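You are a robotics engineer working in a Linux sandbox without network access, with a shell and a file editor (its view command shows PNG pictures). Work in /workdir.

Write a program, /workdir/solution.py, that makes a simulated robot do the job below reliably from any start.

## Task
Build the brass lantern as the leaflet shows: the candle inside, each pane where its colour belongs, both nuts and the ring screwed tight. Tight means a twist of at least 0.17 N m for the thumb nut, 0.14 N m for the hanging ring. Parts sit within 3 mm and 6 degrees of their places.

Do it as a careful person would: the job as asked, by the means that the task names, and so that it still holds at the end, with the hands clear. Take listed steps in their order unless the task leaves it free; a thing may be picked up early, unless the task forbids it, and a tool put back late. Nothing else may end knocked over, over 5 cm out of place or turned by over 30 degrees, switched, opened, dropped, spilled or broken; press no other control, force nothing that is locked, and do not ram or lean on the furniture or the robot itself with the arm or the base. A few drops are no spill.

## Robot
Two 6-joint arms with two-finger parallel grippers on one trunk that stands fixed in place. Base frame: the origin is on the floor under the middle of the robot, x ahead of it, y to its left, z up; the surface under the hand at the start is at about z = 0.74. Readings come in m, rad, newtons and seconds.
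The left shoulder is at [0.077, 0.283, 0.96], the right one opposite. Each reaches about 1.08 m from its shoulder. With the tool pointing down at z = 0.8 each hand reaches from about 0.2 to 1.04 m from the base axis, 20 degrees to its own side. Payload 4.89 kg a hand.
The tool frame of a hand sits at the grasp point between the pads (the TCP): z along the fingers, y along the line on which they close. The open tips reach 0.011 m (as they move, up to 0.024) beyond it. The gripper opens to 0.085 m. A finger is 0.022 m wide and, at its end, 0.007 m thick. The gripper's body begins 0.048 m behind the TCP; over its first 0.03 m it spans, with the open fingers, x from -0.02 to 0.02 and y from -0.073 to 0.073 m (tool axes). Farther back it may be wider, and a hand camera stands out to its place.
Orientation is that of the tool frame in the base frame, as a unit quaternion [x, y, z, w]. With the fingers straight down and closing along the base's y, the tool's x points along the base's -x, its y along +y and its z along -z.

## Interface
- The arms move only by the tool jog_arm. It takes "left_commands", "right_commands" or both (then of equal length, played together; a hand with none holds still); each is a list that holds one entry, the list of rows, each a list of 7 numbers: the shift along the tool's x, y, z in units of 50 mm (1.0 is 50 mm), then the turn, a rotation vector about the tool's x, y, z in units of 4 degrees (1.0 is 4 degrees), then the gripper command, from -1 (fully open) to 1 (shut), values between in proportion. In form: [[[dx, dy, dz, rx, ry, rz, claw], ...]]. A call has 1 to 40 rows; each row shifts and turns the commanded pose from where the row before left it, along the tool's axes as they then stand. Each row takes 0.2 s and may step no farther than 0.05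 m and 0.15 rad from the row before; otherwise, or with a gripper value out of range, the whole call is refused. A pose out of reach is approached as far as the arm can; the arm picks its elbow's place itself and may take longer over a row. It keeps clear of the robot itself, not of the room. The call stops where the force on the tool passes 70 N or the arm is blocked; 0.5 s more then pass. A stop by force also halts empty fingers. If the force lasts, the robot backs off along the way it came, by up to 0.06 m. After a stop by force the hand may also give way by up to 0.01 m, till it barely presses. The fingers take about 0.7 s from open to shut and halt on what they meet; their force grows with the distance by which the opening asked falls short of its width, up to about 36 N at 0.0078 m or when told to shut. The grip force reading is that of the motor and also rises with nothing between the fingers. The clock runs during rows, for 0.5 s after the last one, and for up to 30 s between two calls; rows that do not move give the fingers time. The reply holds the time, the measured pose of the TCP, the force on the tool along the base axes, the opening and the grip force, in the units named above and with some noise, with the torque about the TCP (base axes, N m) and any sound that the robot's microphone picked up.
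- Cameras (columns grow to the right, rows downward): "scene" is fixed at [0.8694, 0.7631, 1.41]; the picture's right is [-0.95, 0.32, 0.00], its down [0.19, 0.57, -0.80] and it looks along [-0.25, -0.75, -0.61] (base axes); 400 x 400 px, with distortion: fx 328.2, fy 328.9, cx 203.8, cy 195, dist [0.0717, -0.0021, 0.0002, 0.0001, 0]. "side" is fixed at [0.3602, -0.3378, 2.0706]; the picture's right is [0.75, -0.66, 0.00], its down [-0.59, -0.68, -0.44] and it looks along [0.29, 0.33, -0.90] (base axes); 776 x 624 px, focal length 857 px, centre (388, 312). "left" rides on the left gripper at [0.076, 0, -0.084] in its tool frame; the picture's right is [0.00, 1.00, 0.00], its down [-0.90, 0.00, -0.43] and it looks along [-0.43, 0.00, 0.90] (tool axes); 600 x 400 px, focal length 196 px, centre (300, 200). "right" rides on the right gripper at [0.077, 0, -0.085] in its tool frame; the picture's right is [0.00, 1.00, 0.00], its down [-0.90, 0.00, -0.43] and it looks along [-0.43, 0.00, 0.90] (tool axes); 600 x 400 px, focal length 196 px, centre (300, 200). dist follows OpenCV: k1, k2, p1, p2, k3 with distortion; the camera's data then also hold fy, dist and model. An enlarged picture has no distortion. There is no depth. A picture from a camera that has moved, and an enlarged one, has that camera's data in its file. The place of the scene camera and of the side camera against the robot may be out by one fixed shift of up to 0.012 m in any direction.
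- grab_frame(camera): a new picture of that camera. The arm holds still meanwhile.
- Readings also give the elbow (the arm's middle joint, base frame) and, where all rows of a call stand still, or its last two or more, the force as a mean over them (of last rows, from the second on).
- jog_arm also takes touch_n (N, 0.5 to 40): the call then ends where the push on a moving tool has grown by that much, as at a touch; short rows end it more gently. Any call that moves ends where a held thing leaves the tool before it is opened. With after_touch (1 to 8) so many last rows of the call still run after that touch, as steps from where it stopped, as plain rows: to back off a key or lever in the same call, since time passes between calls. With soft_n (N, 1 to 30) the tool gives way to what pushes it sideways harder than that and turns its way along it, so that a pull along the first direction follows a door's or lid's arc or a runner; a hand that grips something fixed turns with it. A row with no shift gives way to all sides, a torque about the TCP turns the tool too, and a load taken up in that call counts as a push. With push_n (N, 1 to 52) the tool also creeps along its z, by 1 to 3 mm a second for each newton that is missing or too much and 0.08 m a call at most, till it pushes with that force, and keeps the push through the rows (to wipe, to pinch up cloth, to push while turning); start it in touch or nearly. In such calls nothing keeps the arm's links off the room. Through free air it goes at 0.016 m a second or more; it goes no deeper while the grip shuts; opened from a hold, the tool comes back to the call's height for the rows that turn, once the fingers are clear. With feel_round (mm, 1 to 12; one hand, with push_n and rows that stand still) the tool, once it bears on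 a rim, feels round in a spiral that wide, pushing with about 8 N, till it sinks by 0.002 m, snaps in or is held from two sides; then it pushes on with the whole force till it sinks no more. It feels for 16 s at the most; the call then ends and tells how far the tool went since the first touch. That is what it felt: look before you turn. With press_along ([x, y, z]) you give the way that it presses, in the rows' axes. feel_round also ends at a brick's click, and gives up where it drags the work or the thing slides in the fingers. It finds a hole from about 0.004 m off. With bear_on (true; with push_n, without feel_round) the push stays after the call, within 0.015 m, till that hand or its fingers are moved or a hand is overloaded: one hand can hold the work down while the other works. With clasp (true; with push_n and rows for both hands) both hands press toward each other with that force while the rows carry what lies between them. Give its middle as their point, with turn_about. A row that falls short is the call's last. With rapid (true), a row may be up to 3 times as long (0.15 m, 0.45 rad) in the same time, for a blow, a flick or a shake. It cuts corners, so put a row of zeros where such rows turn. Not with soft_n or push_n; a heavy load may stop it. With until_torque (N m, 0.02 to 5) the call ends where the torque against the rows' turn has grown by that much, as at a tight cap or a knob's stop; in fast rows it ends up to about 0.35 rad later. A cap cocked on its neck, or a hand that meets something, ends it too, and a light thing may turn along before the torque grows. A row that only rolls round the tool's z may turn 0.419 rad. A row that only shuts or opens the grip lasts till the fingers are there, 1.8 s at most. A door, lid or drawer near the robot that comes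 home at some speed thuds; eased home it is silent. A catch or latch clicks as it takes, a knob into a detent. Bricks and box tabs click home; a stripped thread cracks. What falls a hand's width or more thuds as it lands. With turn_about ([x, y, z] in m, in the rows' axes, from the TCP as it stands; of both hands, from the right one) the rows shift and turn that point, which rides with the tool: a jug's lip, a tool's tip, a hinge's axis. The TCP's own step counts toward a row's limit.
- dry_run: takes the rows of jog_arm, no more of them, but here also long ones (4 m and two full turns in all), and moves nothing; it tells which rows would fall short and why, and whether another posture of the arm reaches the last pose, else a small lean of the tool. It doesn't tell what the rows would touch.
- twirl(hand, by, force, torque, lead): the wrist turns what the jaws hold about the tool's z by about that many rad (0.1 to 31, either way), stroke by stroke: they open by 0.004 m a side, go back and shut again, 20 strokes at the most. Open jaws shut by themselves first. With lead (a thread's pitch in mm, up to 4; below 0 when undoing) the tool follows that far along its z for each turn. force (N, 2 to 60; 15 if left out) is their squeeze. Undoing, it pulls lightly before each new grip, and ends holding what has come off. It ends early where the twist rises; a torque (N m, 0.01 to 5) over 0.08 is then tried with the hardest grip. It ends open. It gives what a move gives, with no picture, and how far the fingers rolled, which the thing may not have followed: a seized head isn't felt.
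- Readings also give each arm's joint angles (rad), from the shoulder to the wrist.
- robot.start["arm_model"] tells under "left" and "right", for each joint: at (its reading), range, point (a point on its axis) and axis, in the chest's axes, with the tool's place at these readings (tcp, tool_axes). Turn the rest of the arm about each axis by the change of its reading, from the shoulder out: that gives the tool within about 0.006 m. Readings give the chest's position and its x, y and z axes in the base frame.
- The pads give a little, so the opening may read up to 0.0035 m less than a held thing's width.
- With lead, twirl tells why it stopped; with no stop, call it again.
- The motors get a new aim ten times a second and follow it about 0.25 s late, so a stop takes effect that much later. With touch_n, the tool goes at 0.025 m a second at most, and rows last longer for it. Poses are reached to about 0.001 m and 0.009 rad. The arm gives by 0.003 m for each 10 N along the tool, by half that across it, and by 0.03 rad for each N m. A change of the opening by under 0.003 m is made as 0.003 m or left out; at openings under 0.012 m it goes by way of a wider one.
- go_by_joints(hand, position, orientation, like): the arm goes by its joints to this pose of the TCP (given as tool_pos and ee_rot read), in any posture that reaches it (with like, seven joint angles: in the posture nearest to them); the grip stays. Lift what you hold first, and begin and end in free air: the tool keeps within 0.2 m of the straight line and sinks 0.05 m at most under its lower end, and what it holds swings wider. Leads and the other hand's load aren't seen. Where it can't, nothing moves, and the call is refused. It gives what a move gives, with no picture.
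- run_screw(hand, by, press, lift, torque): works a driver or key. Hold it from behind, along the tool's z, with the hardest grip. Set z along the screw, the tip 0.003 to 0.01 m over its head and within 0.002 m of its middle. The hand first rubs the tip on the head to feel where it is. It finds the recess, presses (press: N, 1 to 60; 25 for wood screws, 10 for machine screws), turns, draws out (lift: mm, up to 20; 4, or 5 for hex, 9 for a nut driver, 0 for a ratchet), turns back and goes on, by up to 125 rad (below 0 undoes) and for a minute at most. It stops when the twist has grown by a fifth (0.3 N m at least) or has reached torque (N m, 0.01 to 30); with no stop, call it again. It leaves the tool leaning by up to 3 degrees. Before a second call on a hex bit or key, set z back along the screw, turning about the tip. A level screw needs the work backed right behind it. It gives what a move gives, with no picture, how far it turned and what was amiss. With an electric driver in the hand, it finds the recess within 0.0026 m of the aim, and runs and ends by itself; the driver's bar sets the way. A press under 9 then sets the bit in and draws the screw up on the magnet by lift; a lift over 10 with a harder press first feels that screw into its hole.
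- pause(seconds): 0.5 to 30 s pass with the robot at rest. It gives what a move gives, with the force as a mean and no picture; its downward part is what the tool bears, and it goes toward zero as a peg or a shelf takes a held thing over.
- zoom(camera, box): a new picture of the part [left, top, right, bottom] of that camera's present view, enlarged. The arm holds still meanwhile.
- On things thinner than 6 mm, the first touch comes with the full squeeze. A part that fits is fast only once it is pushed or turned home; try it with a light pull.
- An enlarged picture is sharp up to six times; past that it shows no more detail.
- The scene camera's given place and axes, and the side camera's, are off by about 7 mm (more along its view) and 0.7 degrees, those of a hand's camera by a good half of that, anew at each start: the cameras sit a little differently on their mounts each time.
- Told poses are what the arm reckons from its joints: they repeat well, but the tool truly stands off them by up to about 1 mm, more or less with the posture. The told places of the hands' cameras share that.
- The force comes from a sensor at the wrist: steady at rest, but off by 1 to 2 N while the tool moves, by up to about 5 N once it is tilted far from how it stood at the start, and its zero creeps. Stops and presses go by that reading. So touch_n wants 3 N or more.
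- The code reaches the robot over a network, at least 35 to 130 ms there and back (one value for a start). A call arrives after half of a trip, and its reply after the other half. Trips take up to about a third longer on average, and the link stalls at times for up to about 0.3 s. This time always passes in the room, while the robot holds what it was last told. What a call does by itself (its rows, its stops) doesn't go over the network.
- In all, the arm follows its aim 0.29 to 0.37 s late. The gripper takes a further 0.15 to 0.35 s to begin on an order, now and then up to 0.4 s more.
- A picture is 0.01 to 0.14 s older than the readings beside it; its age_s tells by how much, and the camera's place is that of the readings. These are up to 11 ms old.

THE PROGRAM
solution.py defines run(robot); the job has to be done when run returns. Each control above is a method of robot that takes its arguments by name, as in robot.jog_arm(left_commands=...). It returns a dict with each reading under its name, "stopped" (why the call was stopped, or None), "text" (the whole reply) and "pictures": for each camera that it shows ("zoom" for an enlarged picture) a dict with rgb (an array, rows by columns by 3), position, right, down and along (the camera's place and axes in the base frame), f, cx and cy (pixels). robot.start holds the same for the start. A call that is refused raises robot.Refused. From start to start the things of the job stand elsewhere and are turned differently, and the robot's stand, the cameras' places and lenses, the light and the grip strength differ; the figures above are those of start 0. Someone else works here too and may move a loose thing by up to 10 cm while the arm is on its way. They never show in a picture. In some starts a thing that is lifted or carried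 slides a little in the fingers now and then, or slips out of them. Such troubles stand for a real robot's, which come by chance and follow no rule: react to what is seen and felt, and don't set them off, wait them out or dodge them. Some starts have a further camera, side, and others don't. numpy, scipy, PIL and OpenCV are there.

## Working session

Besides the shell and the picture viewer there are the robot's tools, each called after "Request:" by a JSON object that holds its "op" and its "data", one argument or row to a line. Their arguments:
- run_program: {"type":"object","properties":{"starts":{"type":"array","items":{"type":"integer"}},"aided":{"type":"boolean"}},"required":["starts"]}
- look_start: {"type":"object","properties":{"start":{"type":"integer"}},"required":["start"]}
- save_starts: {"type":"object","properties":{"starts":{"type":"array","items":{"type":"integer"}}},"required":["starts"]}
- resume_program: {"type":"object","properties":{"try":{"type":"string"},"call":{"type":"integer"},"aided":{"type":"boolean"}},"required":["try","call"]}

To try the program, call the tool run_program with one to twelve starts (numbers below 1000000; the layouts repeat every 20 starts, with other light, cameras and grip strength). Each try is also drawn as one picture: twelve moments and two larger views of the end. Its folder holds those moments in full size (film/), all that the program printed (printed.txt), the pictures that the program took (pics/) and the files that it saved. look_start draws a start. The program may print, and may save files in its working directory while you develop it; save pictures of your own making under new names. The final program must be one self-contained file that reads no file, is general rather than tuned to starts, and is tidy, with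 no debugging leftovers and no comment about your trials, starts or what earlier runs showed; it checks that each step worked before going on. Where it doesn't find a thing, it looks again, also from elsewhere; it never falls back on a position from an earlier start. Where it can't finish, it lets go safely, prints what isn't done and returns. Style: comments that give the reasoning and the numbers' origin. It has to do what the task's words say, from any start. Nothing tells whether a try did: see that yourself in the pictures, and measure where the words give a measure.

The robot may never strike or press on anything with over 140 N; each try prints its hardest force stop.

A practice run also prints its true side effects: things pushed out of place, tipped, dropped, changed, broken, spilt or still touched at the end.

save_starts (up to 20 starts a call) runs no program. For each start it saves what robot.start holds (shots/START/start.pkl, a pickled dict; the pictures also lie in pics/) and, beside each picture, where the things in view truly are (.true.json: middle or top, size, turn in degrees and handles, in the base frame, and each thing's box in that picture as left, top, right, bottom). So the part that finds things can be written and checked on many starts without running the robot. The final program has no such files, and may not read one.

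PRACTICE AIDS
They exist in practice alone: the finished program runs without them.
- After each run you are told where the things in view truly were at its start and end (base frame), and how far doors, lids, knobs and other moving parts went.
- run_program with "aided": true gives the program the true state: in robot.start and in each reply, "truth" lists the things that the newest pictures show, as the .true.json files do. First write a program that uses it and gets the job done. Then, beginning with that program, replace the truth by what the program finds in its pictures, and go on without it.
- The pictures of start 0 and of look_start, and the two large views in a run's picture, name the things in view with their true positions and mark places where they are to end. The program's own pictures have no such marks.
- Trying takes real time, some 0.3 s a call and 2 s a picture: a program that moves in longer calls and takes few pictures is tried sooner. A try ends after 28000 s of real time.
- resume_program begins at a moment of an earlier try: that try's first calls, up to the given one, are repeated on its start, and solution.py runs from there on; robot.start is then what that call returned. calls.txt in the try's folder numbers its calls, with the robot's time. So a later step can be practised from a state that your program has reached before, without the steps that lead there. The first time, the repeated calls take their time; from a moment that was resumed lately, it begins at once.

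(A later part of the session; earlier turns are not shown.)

```bash
cd /workdir; ls; ls runs | tail -20; wc -l src/*; ls runs/018_start135
```

```text
__pycache__
old
pics
runs
shots
solution.py
src
start0
tools
v
015_start103
015_start108
015_start112
015_start118
016_start41
016_start42
016_start45
016_start46
017_start41
017_start42
017_start45
017_start46
018_start120
018_start124
018_start127
018_start129
018_start131
018_start135
018_start136
018_start138
  178 src/a_geom.py
  175 src/b_parts.py
  189 src/c_vision.py
  231 src/d_hand.py
  236 src/e_survey.py
  180 src/f_plan.py
  505 src/g_job.py
   27 src/y_exp.py
   63 src/z_dev.py
 1784 total
001_survey.jpg
001_survey.pkl
002_survey.jpg
002_survey.pkl
003_survey.jpg
003_survey.pkl
004_survey.jpg
004_survey.pkl
005_survey.jpg
005_survey.pkl
006_survey.jpg
006_survey.pkl
007_survey.jpg
007_survey.pkl
008_survey.jpg
008_survey.pkl
009_locate_candle.jpg
009_locate_candle.pkl
010_own_frame.jpg
010_own_frame.pkl
011_side_frame.jpg
011_side_frame.pkl
012_held_candle.jpg
013_held_candle.jpg
013_held_candle.pkl
014_side_frame.jpg
014_side_frame.pkl
015_seen_candle.jpg
015_seen_candle.pkl
016_locate_pane.jpg
016_locate_pane.pkl
017_own_frame.jpg
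017_own_frame.pkl
018_side_frame.jpg
018_side_frame.pkl
019_held_pane.jpg
020_held_pane.jpg
020_held_pane.pkl
021_own_frame.jpg
021_own_frame.pkl
022_side_frame.jpg
022_side_frame.pkl
023_held_pane.jpg
024_held_pane.jpg
024_held_pane.pkl
025_side_frame.jpg
025_side_frame.pkl
026_seen_pane.jpg
026_seen_pane.pkl
027_survey.jpg
027_survey.pkl
028_survey.jpg
028_survey.pkl
029_survey.jpg
029_survey.pkl
030_survey.jpg
030_survey.pkl
031_survey.jpg
031_survey.pkl
032_survey.jpg
032_survey.pkl
033_survey.jpg
033_survey.pkl
034_survey.jpg
034_survey.pkl
035_locate_pane.jpg
035_locate_pane.pkl
036_own_frame.jpg
036_own_frame.pkl
037_side_frame.jpg
037_side_frame.pkl
038_held_pane.jpg
039_held_pane.jpg
039_held_pane.pkl
040_own_frame.jpg
040_own_frame.pkl
041_side_frame.jpg
041_side_frame.pkl
042_held_pane.jpg
043_held_pane.jpg
043_held_pane.pkl
044_side_frame.jpg
044_side_frame.pkl
045_seen_pane.jpg
045_seen_pane.pkl
046_locate_pane.jpg
046_locate_pane.pkl
047_locate_pane.jpg
047_locate_pane.pkl
048_own_frame.jpg
048_own_frame.pkl
049_side_frame.jpg
049_side_frame.pkl
050_held_pane.jpg
051_held_pane.jpg
051_held_pane.pkl
052_own_frame.jpg
052_own_frame.pkl
053_side_frame.jpg
053_side_frame.pkl
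054_held_pane.jpg
055_held_pane.jpg
055_held_pane.pkl
056_side_frame.jpg
056_side_frame.pkl
057_seen_pane.jpg
057_seen_pane.pkl
058_locate_pane.jpg
058_locate_pane.pkl
059_own_frame.jpg
059_own_frame.pkl
060_side_frame.jpg
060_side_frame.pkl
061_held_pane.jpg
062_held_pane.jpg
062_held_pane.pkl
063_side_frame.jpg
063_side_frame.pkl
064_seen_pane.jpg
064_seen_pane.pkl
065_survey.jpg
065_survey.pkl
066_survey.jpg
066_survey.pkl
067_survey.jpg
067_survey.pkl
068_survey.jpg
068_survey.pkl
069_survey.jpg
069_survey.pkl
070_survey.jpg
070_survey.pkl
071_survey.jpg
071_survey.pkl
072_survey.jpg
072_survey.pkl
073_locate_pane.jpg
073_locate_pane.pkl
074_own_frame.jpg
074_own_frame.pkl
075_side_frame.jpg
075_side_frame.pkl
076_held_pane.jpg
077_held_pane.jpg
077_held_pane.pkl
078_own_frame.jpg
078_own_frame.pkl
079_side_frame.jpg
079_side_frame.pkl
080_held_pane.jpg
081_held_pane.jpg
081_held_pane.pkl
082_side_frame.jpg
082_side_frame.pkl
083_seen_pane.jpg
083_seen_pane.pkl
084_locate_pane.jpg
084_locate_pane.pkl
085_locate_pane.jpg
085_locate_pane.pkl
086_own_frame.jpg
086_own_frame.pkl
087_side_frame.jpg
087_side_frame.pkl
088_held_pane.jpg
089_held_pane.jpg
089_held_pane.pkl
090_own_frame.jpg
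090_own_frame.pkl
091_side_frame.jpg
091_side_frame.pkl
092_held_pane.jpg
093_held_pane.jpg
093_held_pane.pkl
094_side_frame.jpg
094_side_frame.pkl
095_seen_pane.jpg
095_seen_pane.pkl
096_locate_pane.jpg
096_locate_pane.pkl
097_own_frame.jpg
097_own_frame.pkl
098_side_frame.jpg
098_side_frame.pkl
099_held_pane.jpg
100_held_pane.jpg
100_held_pane.pkl
101_side_frame.jpg
101_side_frame.pkl
102_seen_pane.jpg
102_seen_pane.pkl
103_locate_pane.jpg
103_locate_pane.pkl
104_own_frame.jpg
104_own_frame.pkl
105_side_frame.jpg
105_side_frame.pkl
106_held_pane.jpg
107_held_pane.jpg
107_held_pane.pkl
108_own_frame.jpg
108_own_frame.pkl
109_side_frame.jpg
109_side_frame.pkl
110_held_pane.jpg
111_held_pane.jpg
111_held_pane.pkl
112_side_frame.jpg
112_side_frame.pkl
113_seen_pane.jpg
113_seen_pane.pkl
114_locate_frame.jpg
114_locate_frame.pkl
115_locate_roof.jpg
115_locate_roof.pkl
116_side_frame.jpg
116_side_frame.pkl
117_held_roof.jpg
117_held_roof.pkl
118_held_roof.jpg
118_held_roof.pkl
119_side_frame.jpg
119_side_frame.pkl
120_seen_roof.jpg
120_seen_roof.pkl
121_locate_nut.jpg
121_locate_nut.pkl
122_survey.jpg
122_survey.pkl
123_survey.jpg
123_survey.pkl
124_survey.jpg
124_survey.pkl
125_survey.jpg
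125_survey.pkl
126_survey.jpg
126_survey.pkl
127_survey.jpg
127_survey.pkl
128_survey.jpg
128_survey.pkl
129_survey.jpg
129_survey.pkl
130_locate_nut.jpg
130_locate_nut.pkl
131_own_frame.jpg
131_own_frame.pkl
132_side_frame.jpg
132_side_frame.pkl
133_held_nut.jpg
134_held_nut.jpg
134_held_nut.pkl
135_side_frame.jpg
135_side_frame.pkl
136_seen_nut.jpg
136_seen_nut.pkl
137_locate_frame.jpg
137_locate_frame.pkl
138_survey.jpg
138_survey.pkl
139_survey.jpg
139_survey.pkl
140_survey.jpg
140_survey.pkl
141_survey.jpg
141_survey.pkl
142_survey.jpg
142_survey.pkl
143_survey.jpg
143_survey.pkl
144_survey.jpg
144_survey.pkl
145_survey.jpg
145_survey.pkl
146_locate_frame.jpg
146_locate_frame.pkl
147_survey.jpg
147_survey.pkl
148_survey.jpg
148_survey.pkl
149_survey.jpg
149_survey.pkl
150_survey.jpg
150_survey.pkl
151_survey.jpg
151_survey.pkl
152_survey.jpg
152_survey.pkl
153_survey.jpg
153_survey.pkl
154_survey.jpg
154_survey.pkl
155_locate_frame.jpg
155_locate_frame.pkl
156_survey.jpg
156_survey.pkl
157_survey.jpg
157_survey.pkl
158_survey.jpg
158_survey.pkl
159_survey.jpg
159_survey.pkl
160_survey.jpg
160_survey.pkl
161_survey.jpg
161_survey.pkl
162_survey.jpg
162_survey.pkl
163_survey.jpg
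163_survey.pkl
164_locate_frame.jpg
164_locate_frame.pkl
165_survey.jpg
165_survey.pkl
166_survey.jpg
166_survey.pkl
167_survey.jpg
167_survey.pkl
168_survey.jpg
168_survey.pkl
169_survey.jpg
169_survey.pkl
170_survey.jpg
170_survey.pkl
171_survey.jpg
171_survey.pkl
172_survey.jpg
172_survey.pkl
173_locate_frame.jpg
173_locate_frame.pkl
calls.txt
film
film.png
log.txt
pics
printed.txt
solution.py
```

```bash
cd /workdir; cat src/g_job.py
```

```text
# ---------------------------------------------------------------- the job

def slots(degrees):
    """The places of the two panes that face this way and the opposite way in the frame."""
    return [flat(0, 0, 0, np.radians(a)) @ flat(SLOT_OUT, 0, DECK, np.pi / 2) for a in (degrees, degrees + 180)]


# The leaflet's steps. Its view from above shows like colours opposite each other, and going
# anticlockwise from either stud: red, green, blue.
STEPS = [(candle, None, [flat(0, 0, DECK)]),
         (pane, "red", slots(30)),
         (pane, "green", slots(90)),
         (pane, "blue", slots(150)),
         (roof, None, [flat(0, 0, EAVES)]),
         (nut, None, [flat(x, 0, EAVES + EAR) for x in (STUD_OUT, -STUD_OUT)]),
         (ring, None, [flat(0, 0, EAVES + ROOF_KNOB)])]
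STATIONS = [(0.60, 0.45), (0.82, 0.45), (0.78, 0.12), (0.60, 0.12)]     # each hand's half of the table
# For each attempt at a step: how far the stations are moved ahead, and how the cameras are turned.
VIEWPOINTS = [(0, 0), (-0.03, 0), (0, 0.7), (0, -0.7), (0.04, 0), (-0.06, 0.3)]
ON_FLATS = (3, 0, 3, 0, 3, 0)   # between flat pads a part can slide two ways and turn about one (mm, degrees)
ON_ROUND = (3, 1, 3, 1, 3, 1)   # held by a round place or by its edges, it can also roll a little
PITCH = 1 * MM                  # of the M6 studs
SPARE_TWIST = 0.04              # N m over what is asked: three times the noise of the torque less its zero


class Job(Scene):
    def __init__(self, robot):
        super().__init__([Hand(robot, "left"), Hand(robot, "right")])
        self.robot = robot
        self.wanted = [Thing(kind, None, colour) for kind, colour, places in STEPS for _ in places]
        self.calibrated = False
        self.sure = False       # whether the scene is as believed
        self.lowered = None     # the part last lowered into a place, and that place, till it is seen there
        self.slack = None       # a part that sits on its stud but is not yet tight

    def build(self):
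        for kind, colour, places in STEPS:
            places = list(places)
            while places:
                self.insist(self.add, kind, colour, places)
                if self.slack:
                    self.insist(self.screw)
        for hand in self.hands:
            hand.park()

    def insist(self, step, *args):
        """Does a step. After any trouble the hands withdraw and look over the table again."""
        for attempt in range(len(VIEWPOINTS)):
            try:
                if not self.sure:
                    self.withdraw(keep=(pane,))
                    self.survey(*VIEWPOINTS[attempt])
                    self.sure = True
                return step(*args)
            except (Trouble, self.robot.Refused) as trouble:
                TRACE("TROUBLE", trouble)
                self.sure = False
                if attempt == len(VIEWPOINTS) - 1:
                    raise

    def withdraw(self, keep=()):
        """Gets both hands clear and puts back what they hold, except for upright things of the kinds to keep."""
        for hand in self.hands:
            if not hand.thing and hand.aim[2, 3] < CRUISE - 0.01:
                hand.open(hand.width + RELEASE)
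            hand.move(*hand.way_up(hand.aim), step=0.015)
        for hand in self.hands:
            hand.park()
        for hand in self.hands:
            if hand.thing and not (hand.thing.kind in keep and hand.thing.upright):
                self.set_down(hand)
                hand.park()

    # ---- finding the things

    def survey(self, ahead, yaw):
        """Finds all things."""
        views = []
        for hand in self.hands:
            if not hand.thing:
                hand.open(FULL_OPEN)
                for x, y in STATIONS:
                    hand.travel(hand.drawn_in(hanging((x + ahead, hand.sign * y + 0.05, CRUISE), yaw)))
                    views.append(hand.look())
                hand.park()
        TRACE("survey", views)
        self.find_lantern(views)
        if any(hand.thing for hand in self.hands):
            return
        survey, known, kinds = Survey(views), [self.lantern, *self.fitted()], [t.kind for t in self.wanted]
        survey.hide(*known)
        count = len(known)
        # Large things first, as they hide small ones. Nothing small is wider than 66 mm.
        survey.find([kind for kind in kinds if kind is roof], known)
        survey.find([rack, rack], known)
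        if pane in kinds:
            survey.find_panes(known)
        for colour in GLASS:
            for _ in range(sum(t.colour == colour for t in self.wanted) - sum(t.colour == colour for t in known[count:])):
                # It may lie on a rack, so only the other panes are blanked.
                whole = Survey(views)
                whole.hide(*(t for t in known if t.kind is pane))
                whole.find_fallen(colour, known)
                survey.hide(known[-1])
        survey.find([kind for kind in kinds if kind in (candle, nut, ring)], known, widest=0.066)
        self.loose, self.clutter, self.inland = known[count:], survey.clutter(), survey.inland
        TRACE("found", self, views)

    def find_lantern(self, views):
        """The frame is looked for where it was, and else all over the table."""
        if self.lantern:
            quality, T = settle(views, self.lantern.kind, self.lantern.pose, outlines(self.fitted()))
            TRACE("lantern", quality, show(inv(self.lantern.pose) @ T))
        if not self.lantern or quality < 0.45:
            found = []
            Survey(views).find([self.lantern.kind if self.lantern else frame], found)
            if not found:
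                raise Trouble("the frame was not found")
            self.lantern = self.lantern or found[0]
            T = min((found[0].pose @ turn for turn in frame.turns), key=lambda T: norm(T - self.lantern.pose))
        self.lantern.pose = T
        for hand in [] if self.calibrated else self.hands[::-1]:
            views = []
            for yaw in np.radians([-80, 0, 80]):
                # The fingertips stay 8 cm over the studs.
                (hand.go if views else hand.travel)(hand.drawn_in(hanging((*T[:2, 3], 0.98), yaw)))
                views.append(hand.look(self.lantern.corners))
            hand.park()
            miss, self.lantern.pose = calibrate(hand, views, self.lantern.pose)
            TRACE("calibrated", hand.side, miss, show(inv(told_mount(hand.side)) @ hand.mount))
            if miss > 1.5:
                raise Trouble(f"the {hand.side} camera's pictures of the frame disagree by {miss:.1f} pixels")
        self.calibrated = True

    def locate(self, thing, hand, tool):
        """Corrects a thing's pose by a close picture from the given pose of the tool, and gives the picture."""
        self.other(hand).park()
        hand.travel(hand.drawn_in(tool))
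        view, others = hand.look(thing.corners), outlines(self.things(but=thing))
        if thing.kind is pane and thing.pose[2, 2] > 0.999:
            # It may lean in its slot by 3 degrees; the fingers will straighten it about its foot.
            quality, T = follow([view], PANE, thing.pose, (3, 3, 0, 2, 0, 3), others, thing.pose)
            TRACE("locate", view, thing, T, others, quality)
            T = flat(*T[:3, 3], yaw_of(T))
        else:
            quality, T = settle([view], thing.kind, thing.pose, others)
            TRACE("locate", view, thing, T, others, quality)
        if quality < 0.4:
            raise Trouble(f"the {thing} is not where it was")
        thing.pose = T
        return view

    # ---- taking a part

    def fetch(self, parts, places):
        """Takes one of these alike parts with a hand that can put it in, and moves its place to the head
        of the list. Where that can't be done yet, it stands the part up or moves it to a better spot."""
        kind = parts[0].kind

        def into(*places):
            return lambda hand, G, points: min(self.placing(hand, kind, G, place, points)[0] for place in places)

        if not parts[0].upright:
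            return self.stand_up(parts[0], into(*places) if kind is pane else None)
        ways = {(part, i): self.choose(part, into(place))
                for part in parts if part.upright for i, place in enumerate(places)}
        # Of two alike parts, each gets the place that leaves the best way for the other.
        pairs = min(([pair for pair in zip(parts, order) if pair in ways] for order in permutations(range(len(places)))),
                    key=lambda pairs: sum(ways[pair][0] for pair in pairs))
        part, i = min(pairs, key=lambda pair: ways[pair][0])
        _, hand, _, G = ways[part, i]
        TRACE("plan", str(part), i, round(ways[part, i][0], 1), hand and hand.side)
        if hand:
            places.insert(0, places.pop(i))
            if kind is roof:
                # The roof will hide the frame from this hand's camera, so it looks first, from the same pose.
                _, place = self.placing(hand, kind, G, places[0], self.obstacles(but=part))
                self.locate(self.lantern, hand, raised(self.lantern.pose @ place @ G, kind.entry + HOVER))
            self.pick(part, into(places[0]))
        elif kind is pane:
            raise Trouble(f"no hand can both take the {part} and put it in")
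        else:
            spot = self.free_spot(part)
            hand, G = self.pick(part, lambda hand, G, points: self.setting(hand, kind, G, spot, points)[0])
            _, part.pose = self.setting(hand, kind, G, spot, self.obstacles())
            self.set_down(hand)

    def pick(self, thing, onward):
        """Takes a thing in the way that best suits what is then to be done, and gives the hand and its
        grasp. Where the close look leaves less than 8 mm of room, the way is chosen once more."""
        for _ in range(2):
            _, hand, turn, G = self.choose(thing, onward)
            if not hand:
                raise Trouble(f"no hand can get at the {thing}")
            thing.pose = thing.pose @ turn
            up = uphill((thing.pose @ G)[:3, 1])
            hand.open(thing.width + APPROACH)
            self.locate(thing, hand, shifted(thing.pose @ G, 0.055 * up))
            if hand.clearance(thing.pose @ G, thing.width + APPROACH, self.obstacles(but=thing)) > 0.008:
                break
        hand.creep(shifted(thing.pose @ G, 0.025 * up), thing.pose @ G)
        hand.shut(thing.width)
        self.loose.remove(thing)
        hand.thing, hand.held = thing, inv(G)
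        # Gently till a pane is out of its slot, so as not to drag the rack along.
        hand.go(shifted(hand.aim, 0.025 * up), step=0.008, rest=0)
        hand.rise()
        return hand, G

    def set_down(self, hand):
        """A held thing's pose tells where it is to be set down; unless changed, that is where it came from."""
        thing = hand.thing
        hand.travel(raised(thing.pose @ inv(hand.held), 0.025))
        if not hand.move(raised(hand.aim, -0.035), step=0.002, rest=0, touch_n=4):
            raise Trouble(f"the {thing} did not meet the table")
        hand.let_go(thing.width + APPROACH)
        self.loose.append(thing)
        hand.rise()

    def stand_up(self, thing, then=None):
        """One hand takes a lying thing across its foot and the other takes it from that hand by its top.
        That hand stands it on the table, unless the cost of something else to be done with it is given."""
        kind, spot = thing.kind, self.free_spot(thing)

        def onward(hand, G, points):
            taker = self.other(hand)
            cost, _, K = meeting(hand, taker, thing, G)
            return cost + (then(taker, K, points) if then else self.setting(taker, kind, K, spot, points)[0])

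        giver, G = self.pick(thing, onward)
        taker = self.other(giver)
        _, T, K = meeting(giver, taker, thing, G)
        giver.travel(T @ G)
        own = giver.look(apply(T, kind.shape.corners))
        quality, T = follow([own], kind.shape, own.tool @ giver.held, ON_ROUND, (), own.tool, own.tool[:3, ::2].T)
        TRACE("in giver", own, Thing(kind, own.tool @ giver.held), T, (), quality)
        giver.held = inv(own.tool) @ T
        taker.open(kind.grip[0] + APPROACH)
        taker.travel(backed(T @ K, 0.12))
        try:
            taker.go(backed(T @ K, 0.05))
            view, fingers = taker.look(apply(T, kind.shape.corners)), [(own.gripper, own.tool)]
            quality, M = follow([view], kind.shape, T, (3, 3, 3, 1, 1, 1), fingers, axes=view.camera[:3, :2].T)
            TRACE("from taker", view, Thing(kind, T), M, fingers, quality)
            if quality < 0.35:
                raise Trouble(f"the {taker.side} hand does not see the {thing} in the other")
            taker.creep(backed(M @ K, 0.03), M @ K)
            taker.shut(kind.grip[0])
        except Trouble:
            taker.open(kind.grip[0] + APPROACH)
            taker.go(backed(taker.aim, 0.08), step=0.02)
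            raise
        giver.let_go(thing.width + APPROACH)
        _, thing.pose = self.setting(taker, kind, K, spot, self.obstacles())
        taker.thing, taker.held = thing, inv(K)
        giver.go(backed(giver.aim, 0.07), step=0.02, rest=0)
        giver.park()
        if not then:
            self.set_down(taker)

    # ---- putting it in

    def add(self, kind, colour, places):
        """Puts such a part into one of the places, and strikes that place off the list."""
        name = Thing(kind, None, colour)
        for _ in range(4):
            if any(hand.thing for hand in self.hands):
                break
            parts = [t for t in self.loose if str(t) == str(name)][:len(places)]
            if len(parts) < len(places) and self.lowered:
                # What is neither on the table nor in a hand may be in its place after all.
                if any(self.sits(hand, *self.lowered, kind.thread) for hand in self.hands):
                    return self.record(places)
            if not parts:
                raise Trouble(f"no {name} was found")
            self.fetch(parts, places)
        for hand in self.hands:
            for i, place in enumerate(places if hand.thing else []):
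                cost, place = self.placing(hand, kind, inv(hand.held), place, self.obstacles())
                if cost < NO_WAY:
                    places.insert(0, places.pop(i))
                    self.put_in(hand, place)
                    return self.record(places)
        raise Trouble(f"the {name} can't be brought to its place")

    def record(self, places):
        """Notes that the part last lowered is in the first of the places."""
        (part, place), self.lowered = self.lowered, None
        del places[0], self.wanted[0]
        if part.kind is roof:
            self.lantern.kind = roofed_frame
        else:
            self.built[part] = place
        self.slack = part if part.kind.thread else None

    def over(self, hand, place, height):
        """The tool's pose that holds the part this high over its place."""
        return raised(self.lantern.pose @ place, height) @ inv(hand.held)

    def height(self, hand, place):
        return (hand.pose @ hand.held - self.lantern.pose @ place)[2, 3]

    def put_in(self, hand, place):
        part, watcher = hand.thing, self.other(hand)
        kind, hover = part.kind, part.kind.entry + HOVER
        # Fast till the part is 15 mm over the lantern's top; the second hand comes only after the first.
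        clear = self.lantern.corners[:, 2].max() + 0.015 - (TABLE + place[2, 3])
        hand.travel(hand.drawn_in(self.over(hand, place, clear)))
        goal = self.over(hand, place, hover)
        watcher.open(FULL_OPEN)
        watcher.travel(self.watch_post(watcher, Thing(kind, goal @ hand.held), goal))
        self.lowered = (part, place)
        if hand.move(raised(goal, 0.01), goal, step=0.005, touch_n=4):
            # The part may have slid down in the fingers; the pictures will tell.
            hand.go(raised(hand.aim, HOVER))
        for _ in range(3):
            self.line_up(hand, place, hover)
            if self.lower(hand, place):
                break
            hand.go(raised(hand.aim, hover - self.height(hand, place)), step=0.01)
        else:
            raise Trouble(f"the {part} does not go in")
        hand.let_go(kind.grip[0] + RELEASE)
        hand.rise()
        if not self.seen(watcher, part, place, kind.thread):
            raise Trouble(f"the {part} is not seen in its place")

    def line_up(self, hand, place, hover):
        """Corrects the hand till the part hangs over its place. The arm ends its moves some 0.4 mm
        off at random, so what is left under 0.8 mm is made good on the way down."""
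        for _ in range(3):
            self.measure(hand)
            goal = self.over(hand, place, hover)
            miss = inv(goal @ hand.held) @ hand.aim @ hand.held
            TRACE("miss", show(miss))
            if norm(miss[:2, 3]) < 0.0008 and norm(rotvec(miss)) < 0.012 and miss[2, 3] > -0.003:
                return
            hand.go(raised(goal, 0.01), step=0.012, rest=0)
            hand.creep(goal)

    def measure(self, hand):
        """Finds the lantern as the working hand sees it, and how the part sits in the fingers. The
        watching hand's picture gives the depth."""
        kind, T = hand.thing.kind, hand.aim @ hand.held
        corners = apply(T, kind.shape.corners)
        around = T[:3, 3] + 0.04 * np.array([[1, 1, 0], [1, -1, 0], [-1, 1, 0], [-1, -1, 0], [0, 0, -1]])
        own = hand.look(np.vstack([corners, around]))
        T, fingers = own.tool @ hand.held, [(own.gripper, own.tool)]
        hiding = outlines(self.fitted()) + [(kind.shape, T)] + fingers
        if kind is not roof:
            quality, F = follow([own], self.lantern.kind.shape, self.lantern.pose, (2, 2, 0, 0, 0, 1), hiding)
            TRACE("own", own, self.lantern, F, hiding, quality)
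            if quality < 0.35:
                raise Trouble("the lantern is not where it was")
            self.lantern.pose = F
        side = self.watch(self.other(hand), corners, hiding)
        hiding = outlines([self.lantern, *self.fitted()]) + fingers
        slack = ON_ROUND if kind is roof else ON_FLATS
        quality, M = follow([own, side], kind.shape, T, slack, hiding, own.tool, own.tool[:3, ::2].T)
        TRACE("held", [own, side], Thing(kind, T), M, hiding, quality)
        if quality < 0.3:
            raise Trouble(f"the {hand.thing} is not seen in the fingers")
        hand.held = inv(own.tool) @ M

    def watch(self, watcher, points, hiding):
        """A close picture of these points. The two arms disagree by a millimetre or two, so the
        camera's pose is taken from a picture of the whole lantern."""
        view = watcher.look(self.lantern.corners)
        quality, F = follow([view], self.lantern.kind.shape, self.lantern.pose, (1, 1, 1, 0.1, 0.1, 0.2), hiding)
        TRACE("side", view, self.lantern, F, hiding, quality)
        if quality < 0.35:
            raise Trouble("the lantern is not where it was")
        view = watcher.look(points)
        view.tool = self.lantern.pose @ inv(F) @ view.tool
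        return view

    def lower(self, hand, place):
        """Feels the part down: gently into the groove or onto the stud, faster along it, gently home.
        Tells whether it came to rest nearer to its seat than to the rim, and within 8 mm of it."""
        kind = hand.thing.kind
        hand.go(self.over(hand, place, kind.entry + HOVER - 0.001), rest=0)
        stages = [(kind.entry - 0.005, 0.002, 5), (0.008, 0.005, 8)] if kind is pane else []
        for height, step, touch in stages + [(kind.thread - 0.005, 0.002, 5)]:
            if hand.move(self.over(hand, place, height), step=step, rest=0, touch_n=touch):
                break
        TRACE("touch", round(self.height(hand, place) / MM, 1))
        if self.height(hand, place) > kind.thread + 0.002:
            # A chamfer guides it in, but only under a push that makes the arm give sideways.
            hand.move(raised(hand.aim, kind.thread - 0.005 - self.height(hand, place)), step=0.002, rest=0, touch_n=10)
            TRACE("pushed", round(self.height(hand, place) / MM, 1))
        return abs(self.height(hand, place) - kind.thread) < min((kind.entry - kind.thread) / 2, 0.008)

    def seen(self, watcher, part, place, height):
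        """Whether the watching hand's picture shows the part at this height over its place: within
        the task's 3 mm, or half the run of its thread."""
        shape, others = part.kind.shape, [t for t in self.things(but=part) if t is not self.lantern]
        T = raised(self.lantern.pose @ place, height)
        view = self.watch(watcher, apply(T, shape.corners), outlines(others) + [(shape, T)])
        quality, M = follow([view], shape, T, (0.3, 0.3, 3, 0, 0, 0), outlines(self.things(but=part)), axes=[UP])
        TRACE("seen", view, Thing(part.kind, T), M, outlines(self.things(but=part)), quality)
        return quality > 0.3 and abs((M - T)[2, 3]) < (part.kind.thread / 2 or 0.003)

    def sits(self, watcher, part, place, height):
        """As seen, for a hand that has yet to go and look."""
        worker = self.other(watcher)
        worker.park()
        watcher.open(FULL_OPEN)
        watcher.travel(self.watch_post(watcher, Thing(part.kind, self.lantern.pose @ place), worker.aim))
        return self.seen(watcher, part, place, height)

    # ---- screwing

    def screw(self):
        """Screws the slack part tight, and checks that it has gone all the way down."""
        part = self.slack
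        kind = part.kind
        hand, G, start, stroke = self.turning(part)
        hand.open(kind.clear)
        start = inv(self.lantern.pose) @ start
        self.find_turn(hand, raised(self.lantern.pose @ start @ flat(0, 0, 0, -stroke / 2) @ G, 0.05))
        self.tighten(hand, G, self.lantern.pose @ start, stroke)
        hand.open(kind.clear)
        self.find_turn(hand, raised(hand.aim, 0.05))
        if not any(self.sits(watcher, part, self.built[part], 0) for watcher in (self.other(hand), hand)):
            raise Trouble(f"the {part} is tight but not seen down on its seat")
        self.slack = None

    def find_turn(self, hand, tool):
        """Finds the lantern afresh, as turning may shift it, and the way that the slack part faces."""
        part = self.slack
        view = self.locate(self.lantern, hand, tool)
        if not part.kind.round:
            others, shape = outlines(self.things(but=part)), part.kind.shape
            guesses = [raised(T, h) for T in spun(part.pose, shape, range(0, 180, 6)) for h in (0, part.kind.thread)]
            T = fit([view], shape, match([view], shape, guesses, 0.002, others=others), (1, 1, 3, 0, 0, 5), others=others)
            TRACE("turn", view, part, T, others, likeness([view], shape, T, others))
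            if likeness([view], shape, T, others) < 0.3:
                raise Trouble(f"the {part} is not seen on its stud")
            self.built[part] = self.built[part] @ flat(0, 0, 0, yaw_of(inv(part.pose) @ T))
            self.fitted()

    def tighten(self, hand, G, start, stroke):
        """Fast strokes till the part meets its seat, then small steps till three of them have met
        enough twist. It is read as each step ends, since the pads let it ebb within a second."""
        part = self.slack
        kind = part.kind
        row = ROW if G[2, 2] < -0.999 else ROW / 2      # only a pure roll may pass 0.15 rad a row

        def turn(a, b, sink, **options):
            """From angle a to b of the stroke; the fingers bear down by `sink`, so that the thread catches."""
            angles = np.linspace(a, b, int(abs(b - a) / row - 0.01) + 2)[1:]
            return hand.play([raised(start @ flat(0, 0, 0, -c) @ G, -sink) for c in angles], **options)

        angle = yaw_of(inv(part.pose) @ start) % kind.period
        tool = start @ flat(0, 0, 0, -angle) @ G
        hand.go(hand.drawn_in(raised(tool, 0.05)))
        hand.creep(hand.drawn_in(raised(tool, 0.025)), tool)
        zero = hand.twist
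        left, careful, proofs = 2 * np.pi * (kind.thread / PITCH + 4), 2, 0
        hand.shut(kind.grip[0])
        while left > 0:
            before = angle
            if careful:
                angle = min(angle + 0.07, stroke)
                stopped = turn(before, angle, 0.0007)
                TRACE("twist", round(hand.twist - zero, 3), round(left, 2))
                careful -= hand.twist - zero < 0.05
                proofs += hand.twist - zero > kind.tight + SPARE_TWIST
                if proofs == 3 or hand.twist - zero > 2 * kind.tight:
                    OVERDO(hand, turn, angle, stroke, zero)  #DEV
                    return
            else:
                stopped = turn(before, stroke, 0.0007, until_torque=0.1)
                angle = np.pi + wrap(yaw_of(start) - yaw_of(hand.aim @ inv(G)) - np.pi + 0.2) - 0.2
                if stopped and "torque" in stopped:
                    stopped, careful = None, 5
            # A small step counts as half a radian, so that pads which only slip end the loop too.
            left -= max(angle - before, 0.5)
            if angle > stroke - 0.02 and not stopped:
                hand.open(kind.clear)
                stopped = turn(angle, angle % kind.period, 0)
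                angle %= kind.period
                hand.trim(hand.pose)
                hand.shut(kind.grip[0])
            if stopped:
                raise Trouble(f"the {hand.side} hand was stopped: {stopped}")
        raise Trouble(f"the {part} turns without getting tight")


def run(robot):
    robot = Spy(robot)  #DEV
    job = Job(robot)
    try:
        job.build()
    except (Trouble, robot.Refused) as trouble:
        undone = [f"screw the {job.slack} tight"] * bool(job.slack) + [f"put in the {part}" for part in job.wanted]
        print(f"Stopped, because {trouble}. Not done: {'; '.join(undone) or 'park the hands'}.")
        try:
            job.withdraw()
        except (Trouble, robot.Refused) as trouble:
            print(f"The hands are not clear, because {trouble}.")
    else:
        print("The lantern is built.")
```

```bash
cd /workdir; grep -n -v "^twist" runs/018_start135/log.txt | tail -70 | cut -c1-220; cat src/z_dev.py
```

```text
1450:TWIST 0.19 52.19
1451:    [967] jog_arm l 1  t=1516.8 p=[602.3  43.8 916.8] F=[-2.4  2.2  0.2] T=[-0.11  0.08  0.18] w=24.8 q7=1.127
1452:TWIST 0.17 51.69
1453:    [968] jog_arm l 1  t=1517.6 p=[602.6  43.9 916.8] F=[-2.4  2.7  0.7] T=[-0.06  0.12  0.15] w=24.8 q7=1.058
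1454:TWIST 0.14 51.19
1455:    [969] jog_arm l 1  t=1518.5 p=[602.9  44.3 916.7] F=[-1.8  2.2  0.2] T=[-0.08  0.04  0.12] w=24.8 q7=0.984
1456:TWIST 0.11 50.69
1457:    [970] jog_arm l 1  t=1519.4 p=[603.4  44.4 916.8] F=[-2.   2.9  0.7] T=[-0.03  0.12  0.17] w=24.8 q7=0.92
1458:TWIST 0.16 50.19
1459:    [971] jog_arm l 1  t=1520.2 p=[603.   44.1 916.8] F=[-2.7  2.6  0.2] T=[-0.08  0.14  0.2 ] w=24.8 q7=0.848
1460:TWIST 0.19 49.69
1461:    [972] jog_arm l 1  t=1521.3 p=[603.8  44.3 916.8] F=[1.6 2.9 0.1] T=[0.09 0.06 0.1 ] w=24.8 q7=0.78
1462:TWIST 0.09 49.19
1463:    [973] jog_arm l 1  t=1522.2 p=[602.9  44.  916.8] F=[-3.1  3.3  1. ] T=[-0.02  0.13  0.08] w=24.8 q7=0.709
1464:TWIST 0.07 48.69
1465:    [974] jog_arm l 1  t=1523.0 p=[603.6  44.  916.7] F=[-1.8  3.3  0.1] T=[0.01 0.06 0.15] w=24.8 q7=0.639
1466:TWIST 0.14 48.19
1467:    [975] jog_arm l 1  t=1523.9 p=[603.4  43.9 916.8] F=[0.3 0.4 0.5] T=[0.02 0.09 0.18] w=24.8 q7=0.571
1468:TWIST 0.17 47.69
1469:    [976] jog_arm l 1  t=1524.7 p=[603.5  43.9 916.8] F=[0.6 0.1 0.1] T=[-0.04  0.06  0.18] w=24.8 q7=0.499
1470:TWIST 0.17 47.19
1471:    [977] jog_arm l 1  t=1525.6 p=[603.5  43.8 916.8] F=[1.2 0.3 0. ] T=[-0.05  0.15  0.16] w=24.8 q7=0.428
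1472:TWIST 0.15 46.69
1473:    [978] jog_arm l 1  t=1526.5 p=[603.5  43.7 916.8] F=[0.7 0.1 0.3] T=[-0.05  0.07  0.13] w=24.8 q7=0.361
1474:TWIST 0.12 46.19
1475:    [979] jog_arm l 1  t=1527.3 p=[603.6  43.6 916.8] F=[0.4 0.3 0. ] T=[-0.06  0.01  0.18] w=24.8 q7=0.29
1476:TWIST 0.17 45.69
1477:    [980] jog_arm l 1  t=1528.2 p=[603.6  43.5 916.8] F=[0.6 0.3 0.6] T=[-0.06  0.01  0.22] w=24.8 q7=0.218
1478:TWIST 0.21 45.19
1479:    [981] jog_arm l 1  t=1529.1 p=[603.6  43.5 916.8] F=[ 0.6  0.4 -0.2] T=[-0.06  0.07  0.17] w=24.8 q7=0.148
1480:TWIST 0.16 44.69
1481:    [982] jog_arm l 1  t=1529.9 p=[603.8  43.4 916.9] F=[ 1.1 -0.5  0.2] T=[0.   0.11 0.11] w=24.8 q7=0.075
1482:TWIST 0.1 44.19
1483:    [983] jog_arm l 1  t=1530.8 p=[603.8  43.3 916.9] F=[0.4 0.1 1.1] T=[-0.02  0.09  0.15] w=24.8 q7=0.009
1484:TWIST 0.14 43.69
1485:    [984] jog_arm l 1  t=1531.7 p=[603.8  43.2 916.9] F=[ 0.8  0.2 -0.1] T=[-0.12  0.11  0.21] w=24.8 q7=-0.058
1486:TWIST 0.2 43.19
1487:    [985] jog_arm l 1  t=1532.5 p=[603.8  43.  916.9] F=[0.4 0.1 0.6] T=[-0.06  0.1   0.17] w=24.8 q7=-0.133
1488:TWIST 0.16 42.69
1489:    [986] jog_arm l 1  t=1533.4 p=[603.8  42.9 916.9] F=[0.2 0.1 0.3] T=[-0.05  0.06  0.16] w=24.8 q7=-0.199
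1490:TWIST 0.15 42.19
1491:    [987] jog_arm l 1  t=1534.2 p=[603.8  42.9 916.8] F=[-1.  -2.2  0.6] T=[-0.07  0.08  0.12] w=24.8 q7=-0.272
1492:TWIST 0.11 41.69
1493:    [988] jog_arm l 1  t=1535.1 p=[603.6  42.9 916.7] F=[-0.6 -3.1  0.1] T=[-0.05  0.12  0.18] w=24.8 q7=-0.344
1494:TWIST 0.17 41.19
1495:    [989] jog_arm l 1  t=1536.0 p=[603.5  42.9 916.7] F=[ 0.1 -3.   0.1] T=[-0.04  0.12  0.23] w=24.8 q7=-0.41
1496:TWIST 0.22 40.69
1497:    [990] jog_arm l 1  t=1536.8 p=[603.3  42.9 916.7] F=[-0.6 -1.9  0.7] T=[-0.03  0.13  0.17] w=24.8 q7=-0.483
1498:TWIST 0.16 40.19
1499:    [991] jog_arm l 1  t=1537.7 p=[603.2  43.1 916.7] F=[-0.8 -1.3  0.4] T=[-0.08  0.12  0.12] w=24.8 q7=-0.55
1500:TWIST 0.11 39.69
1501:    [992] jog_arm l 1  t=1538.6 p=[603.   43.  917.1] F=[-4.3 -0.8  0.8] T=[-0.04  0.13  0.13] w=24.8 q7=-0.625
1502:TWIST 0.12 39.19
1503:    [993] jog_arm l 1  t=1539.4 p=[603.4  42.6 916.7] F=[-0.8 -2.6  0.1] T=[-0.03  0.15  0.19] w=24.8 q7=-0.688
1504:TWIST 0.18 38.69
1505:    [994] jog_arm l 1  t=1540.3 p=[603.2  42.7 916.7] F=[-1.4 -1.3  0.1] T=[-0.08  0.09  0.18] w=24.8 q7=-0.759
1506:TWIST 0.17 38.19
1507:    [995] jog_arm l 1  t=1541.2 p=[603.   43.  916.7] F=[-1.2 -1.2  0.1] T=[-0.04  0.13  0.15] w=24.8 q7=-0.831
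1508:TWIST 0.14 37.69
1509:    [996] jog_arm l 1  t=1542.0 p=[603.1  42.6 916.7] F=[-3.6 -0.8  0.7] T=[-0.14  0.26  0.06] w=24.8 q7=-0.902
1510:TWIST 0.05 37.19
1511:    [997] jog_arm l 1  t=1542.9 p=[602.9  42.8 916.7] F=[-2.9 -1.1  0.8] T=[-0.07  0.28  0.16] w=24.8 q7=-0.97
1512:TWIST 0.15 36.69
1513:    [998] jog_arm l 1  t=1543.8 p=[602.9  42.5 916.7] F=[-1.2 -2.2  0. ] T=[-0.09  0.12  0.21] w=24.8 q7=-1.037
1514:TWIST 0.2 36.19
1515:    [999] jog_arm l 1  t=1544.6 p=[602.7  42.9 916.6] F=[-3.6 -0.7  0. ] T=[-0.04  0.2   0.16] w=24.8 q7=-1.11
1516:TWIST 0.15 35.69
1517:    [1000] jog_arm l 1  t=1545.5 p=[602.7  42.7 916.6] F=[-3.8 -0.9  0.5] T=[-0.03  0.23  0.11] w=24.8 q7=-1.18
1518:TWIST 0.1 35.19
1519:GUARD


# ======================================================================== development hooks
import pickle, time, json
_log=open('log.txt','w',buffering=1)
def log(*a): print(*a,file=_log)
np.set_printoptions(precision=2, suppress=True, linewidth=220)
def show(T): return f'{T[:3,3]*1000} {np.degrees(rotvec(T))}'
_count=[0]
def dump(view, tag, items=()):
    _count[0]+=1; name=f'{_count[0]:03d}_{tag}'
    im=cv2.convertScaleAbs(view.image[...,::-1],alpha=1.25); im=cv2.resize(im,None,fx=1.5,fy=1.5,interpolation=cv2.INTER_CUBIC)
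    for shape,T,others in items:
        l,n,o=view.edges(shape,T,others,8)
        for u,oo in zip(view.project(apply(T,l)),o): cv2.circle(im,tuple(np.round(((u+.5)*1.5-.5)*16).astype(int)),14,(255,0,255) if oo else (255,255,0),-1,cv2.LINE_AA,4)
    cv2.imwrite(name+'.jpg',im,[cv2.IMWRITE_JPEG_QUALITY,88])
    if not hasattr(view,'saved'):
        view.saved=name
        pickle.dump(dict(view.picture,width=view.width,side=view.hand.side,mount=view.hand.mount,poses=[T for _,T,_ in items],truth=view.truth),open(name+'.pkl','wb'))
    return name
def TRACE(tag,*a):
    if tag=='survey':
        for v in a[0]: dump(v,'survey')
    elif tag=='found':
        log('FOUND','; '.join(f"{t}{'' if t.upright else ' LYING'} {t.middle[:2]*1000}" for t in a[0].things()))
    elif len(a)==5 and isinstance(a[1],Thing):
        views,thing,T,others,q=a; views=views if isinstance(views,list) else [views]
        names=[dump(v,tag.replace(' ','')+'_'+thing.kind.name,[(thing.kind.shape,T,others)]) for v in views]
        log(tag.upper(),names[0],thing,'q',round(float(q),2),[round(float(likeness([v],thing.kind.shape,T,others)),2) for v in views] if len(views)>1 else '','moved',show(inv(thing.pose)@T))
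    else: log(tag.upper(),*a)
_vinit=View.__init__
def _vi(self,picture,hand):
    _vinit(self,picture,hand); self.picture=picture; self.width=hand.width; self.truth=getattr(hand.robot,'truth',None)
View.__init__=_vi
LIMIT=[1000,1900]
class Spy:
    def __init__(s,robot): s.r=robot; s.start=robot.start; s.Refused=robot.Refused; s.truth=robot.start.get('truth'); s.n=0; s.t0=time.time()
    def __getattr__(s,name):
        def call(**kw):
            r=getattr(s.r,name)(**kw); s.n+=1; s.last=r
            if s.n>LIMIT[0] or (r.get('time') or 0)>LIMIT[1]: log('GUARD'); raise RuntimeError('guard')
            if r.get('truth') is not None: s.truth=r['truth']
            if name not in('zoom','grab_frame'):
                side='left' if 'left_commands' in kw or kw.get('hand')=='left' else 'right'
                opt={k:v for k,v in kw.items() if not k.endswith('_commands')}
                rows=len(kw[side+'_commands'][0]) if side+'_commands' in kw else ''
                if name=='pause': log(f"    [{s.n}] pause L F={np.array(r['left_contact_force'])} Tz={r['left_torque'][2]}  R F={np.array(r['right_contact_force'])} Tz={r['right_torque'][2]}")
                elif side+'_tool_pos' in r:
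                    log(f"    [{s.n}] {name} {side[0]} {rows} {opt or ''} t={r.get('time')} p={np.array(r[side+'_tool_pos'])*1000} F={np.array(r[side+'_contact_force'])} T={np.array(r[side+'_torque'])} w={r[side+'_gripper_width']*1000:.1f} q7={r[side+'_joint angles'][-1]}"+(f" STOP {r['stopped'][:110]}" if r['stopped'] else ''))
                for l in r['text'].split('\n'):
                    if l and not l.startswith(('time:','left_','right_','chest','left joints allow','right joints allow','truth')) and l!=r['stopped'] and 'stopped in row' not in l: log('       >>',l[:400])
            return r
        return call
def OVERDO(hand,turn,angle,stroke,zero): pass
def truth_things(truth):
    out=[]
    for t in truth:
        n=t['name']; x,y,z=t['centre']; a=np.radians(t['yaw'])
        if n=='hanging ring': out.append(('ring',RING,flat(x,y,.748,a)@pose(rotvec=[np.radians(105.6),0,0])@pose([0,0,-.024])))
        elif n=='pane rack': out.append(('rack',RACK,flat(x,y,TABLE,a)))
        elif n.endswith('pane'): out.append((n,PANE,flat(x,y,TABLE+RACK_FLOOR,a)))
        elif n in('lantern frame','lantern roof','pillar candle','thumb nut'): out.append((n.split()[1],dict(frame=FRAME,roof=ROOF,candle=CANDLE,nut=NUT)[n.split()[1]],flat(x,y,TABLE,a)))
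    return out
```

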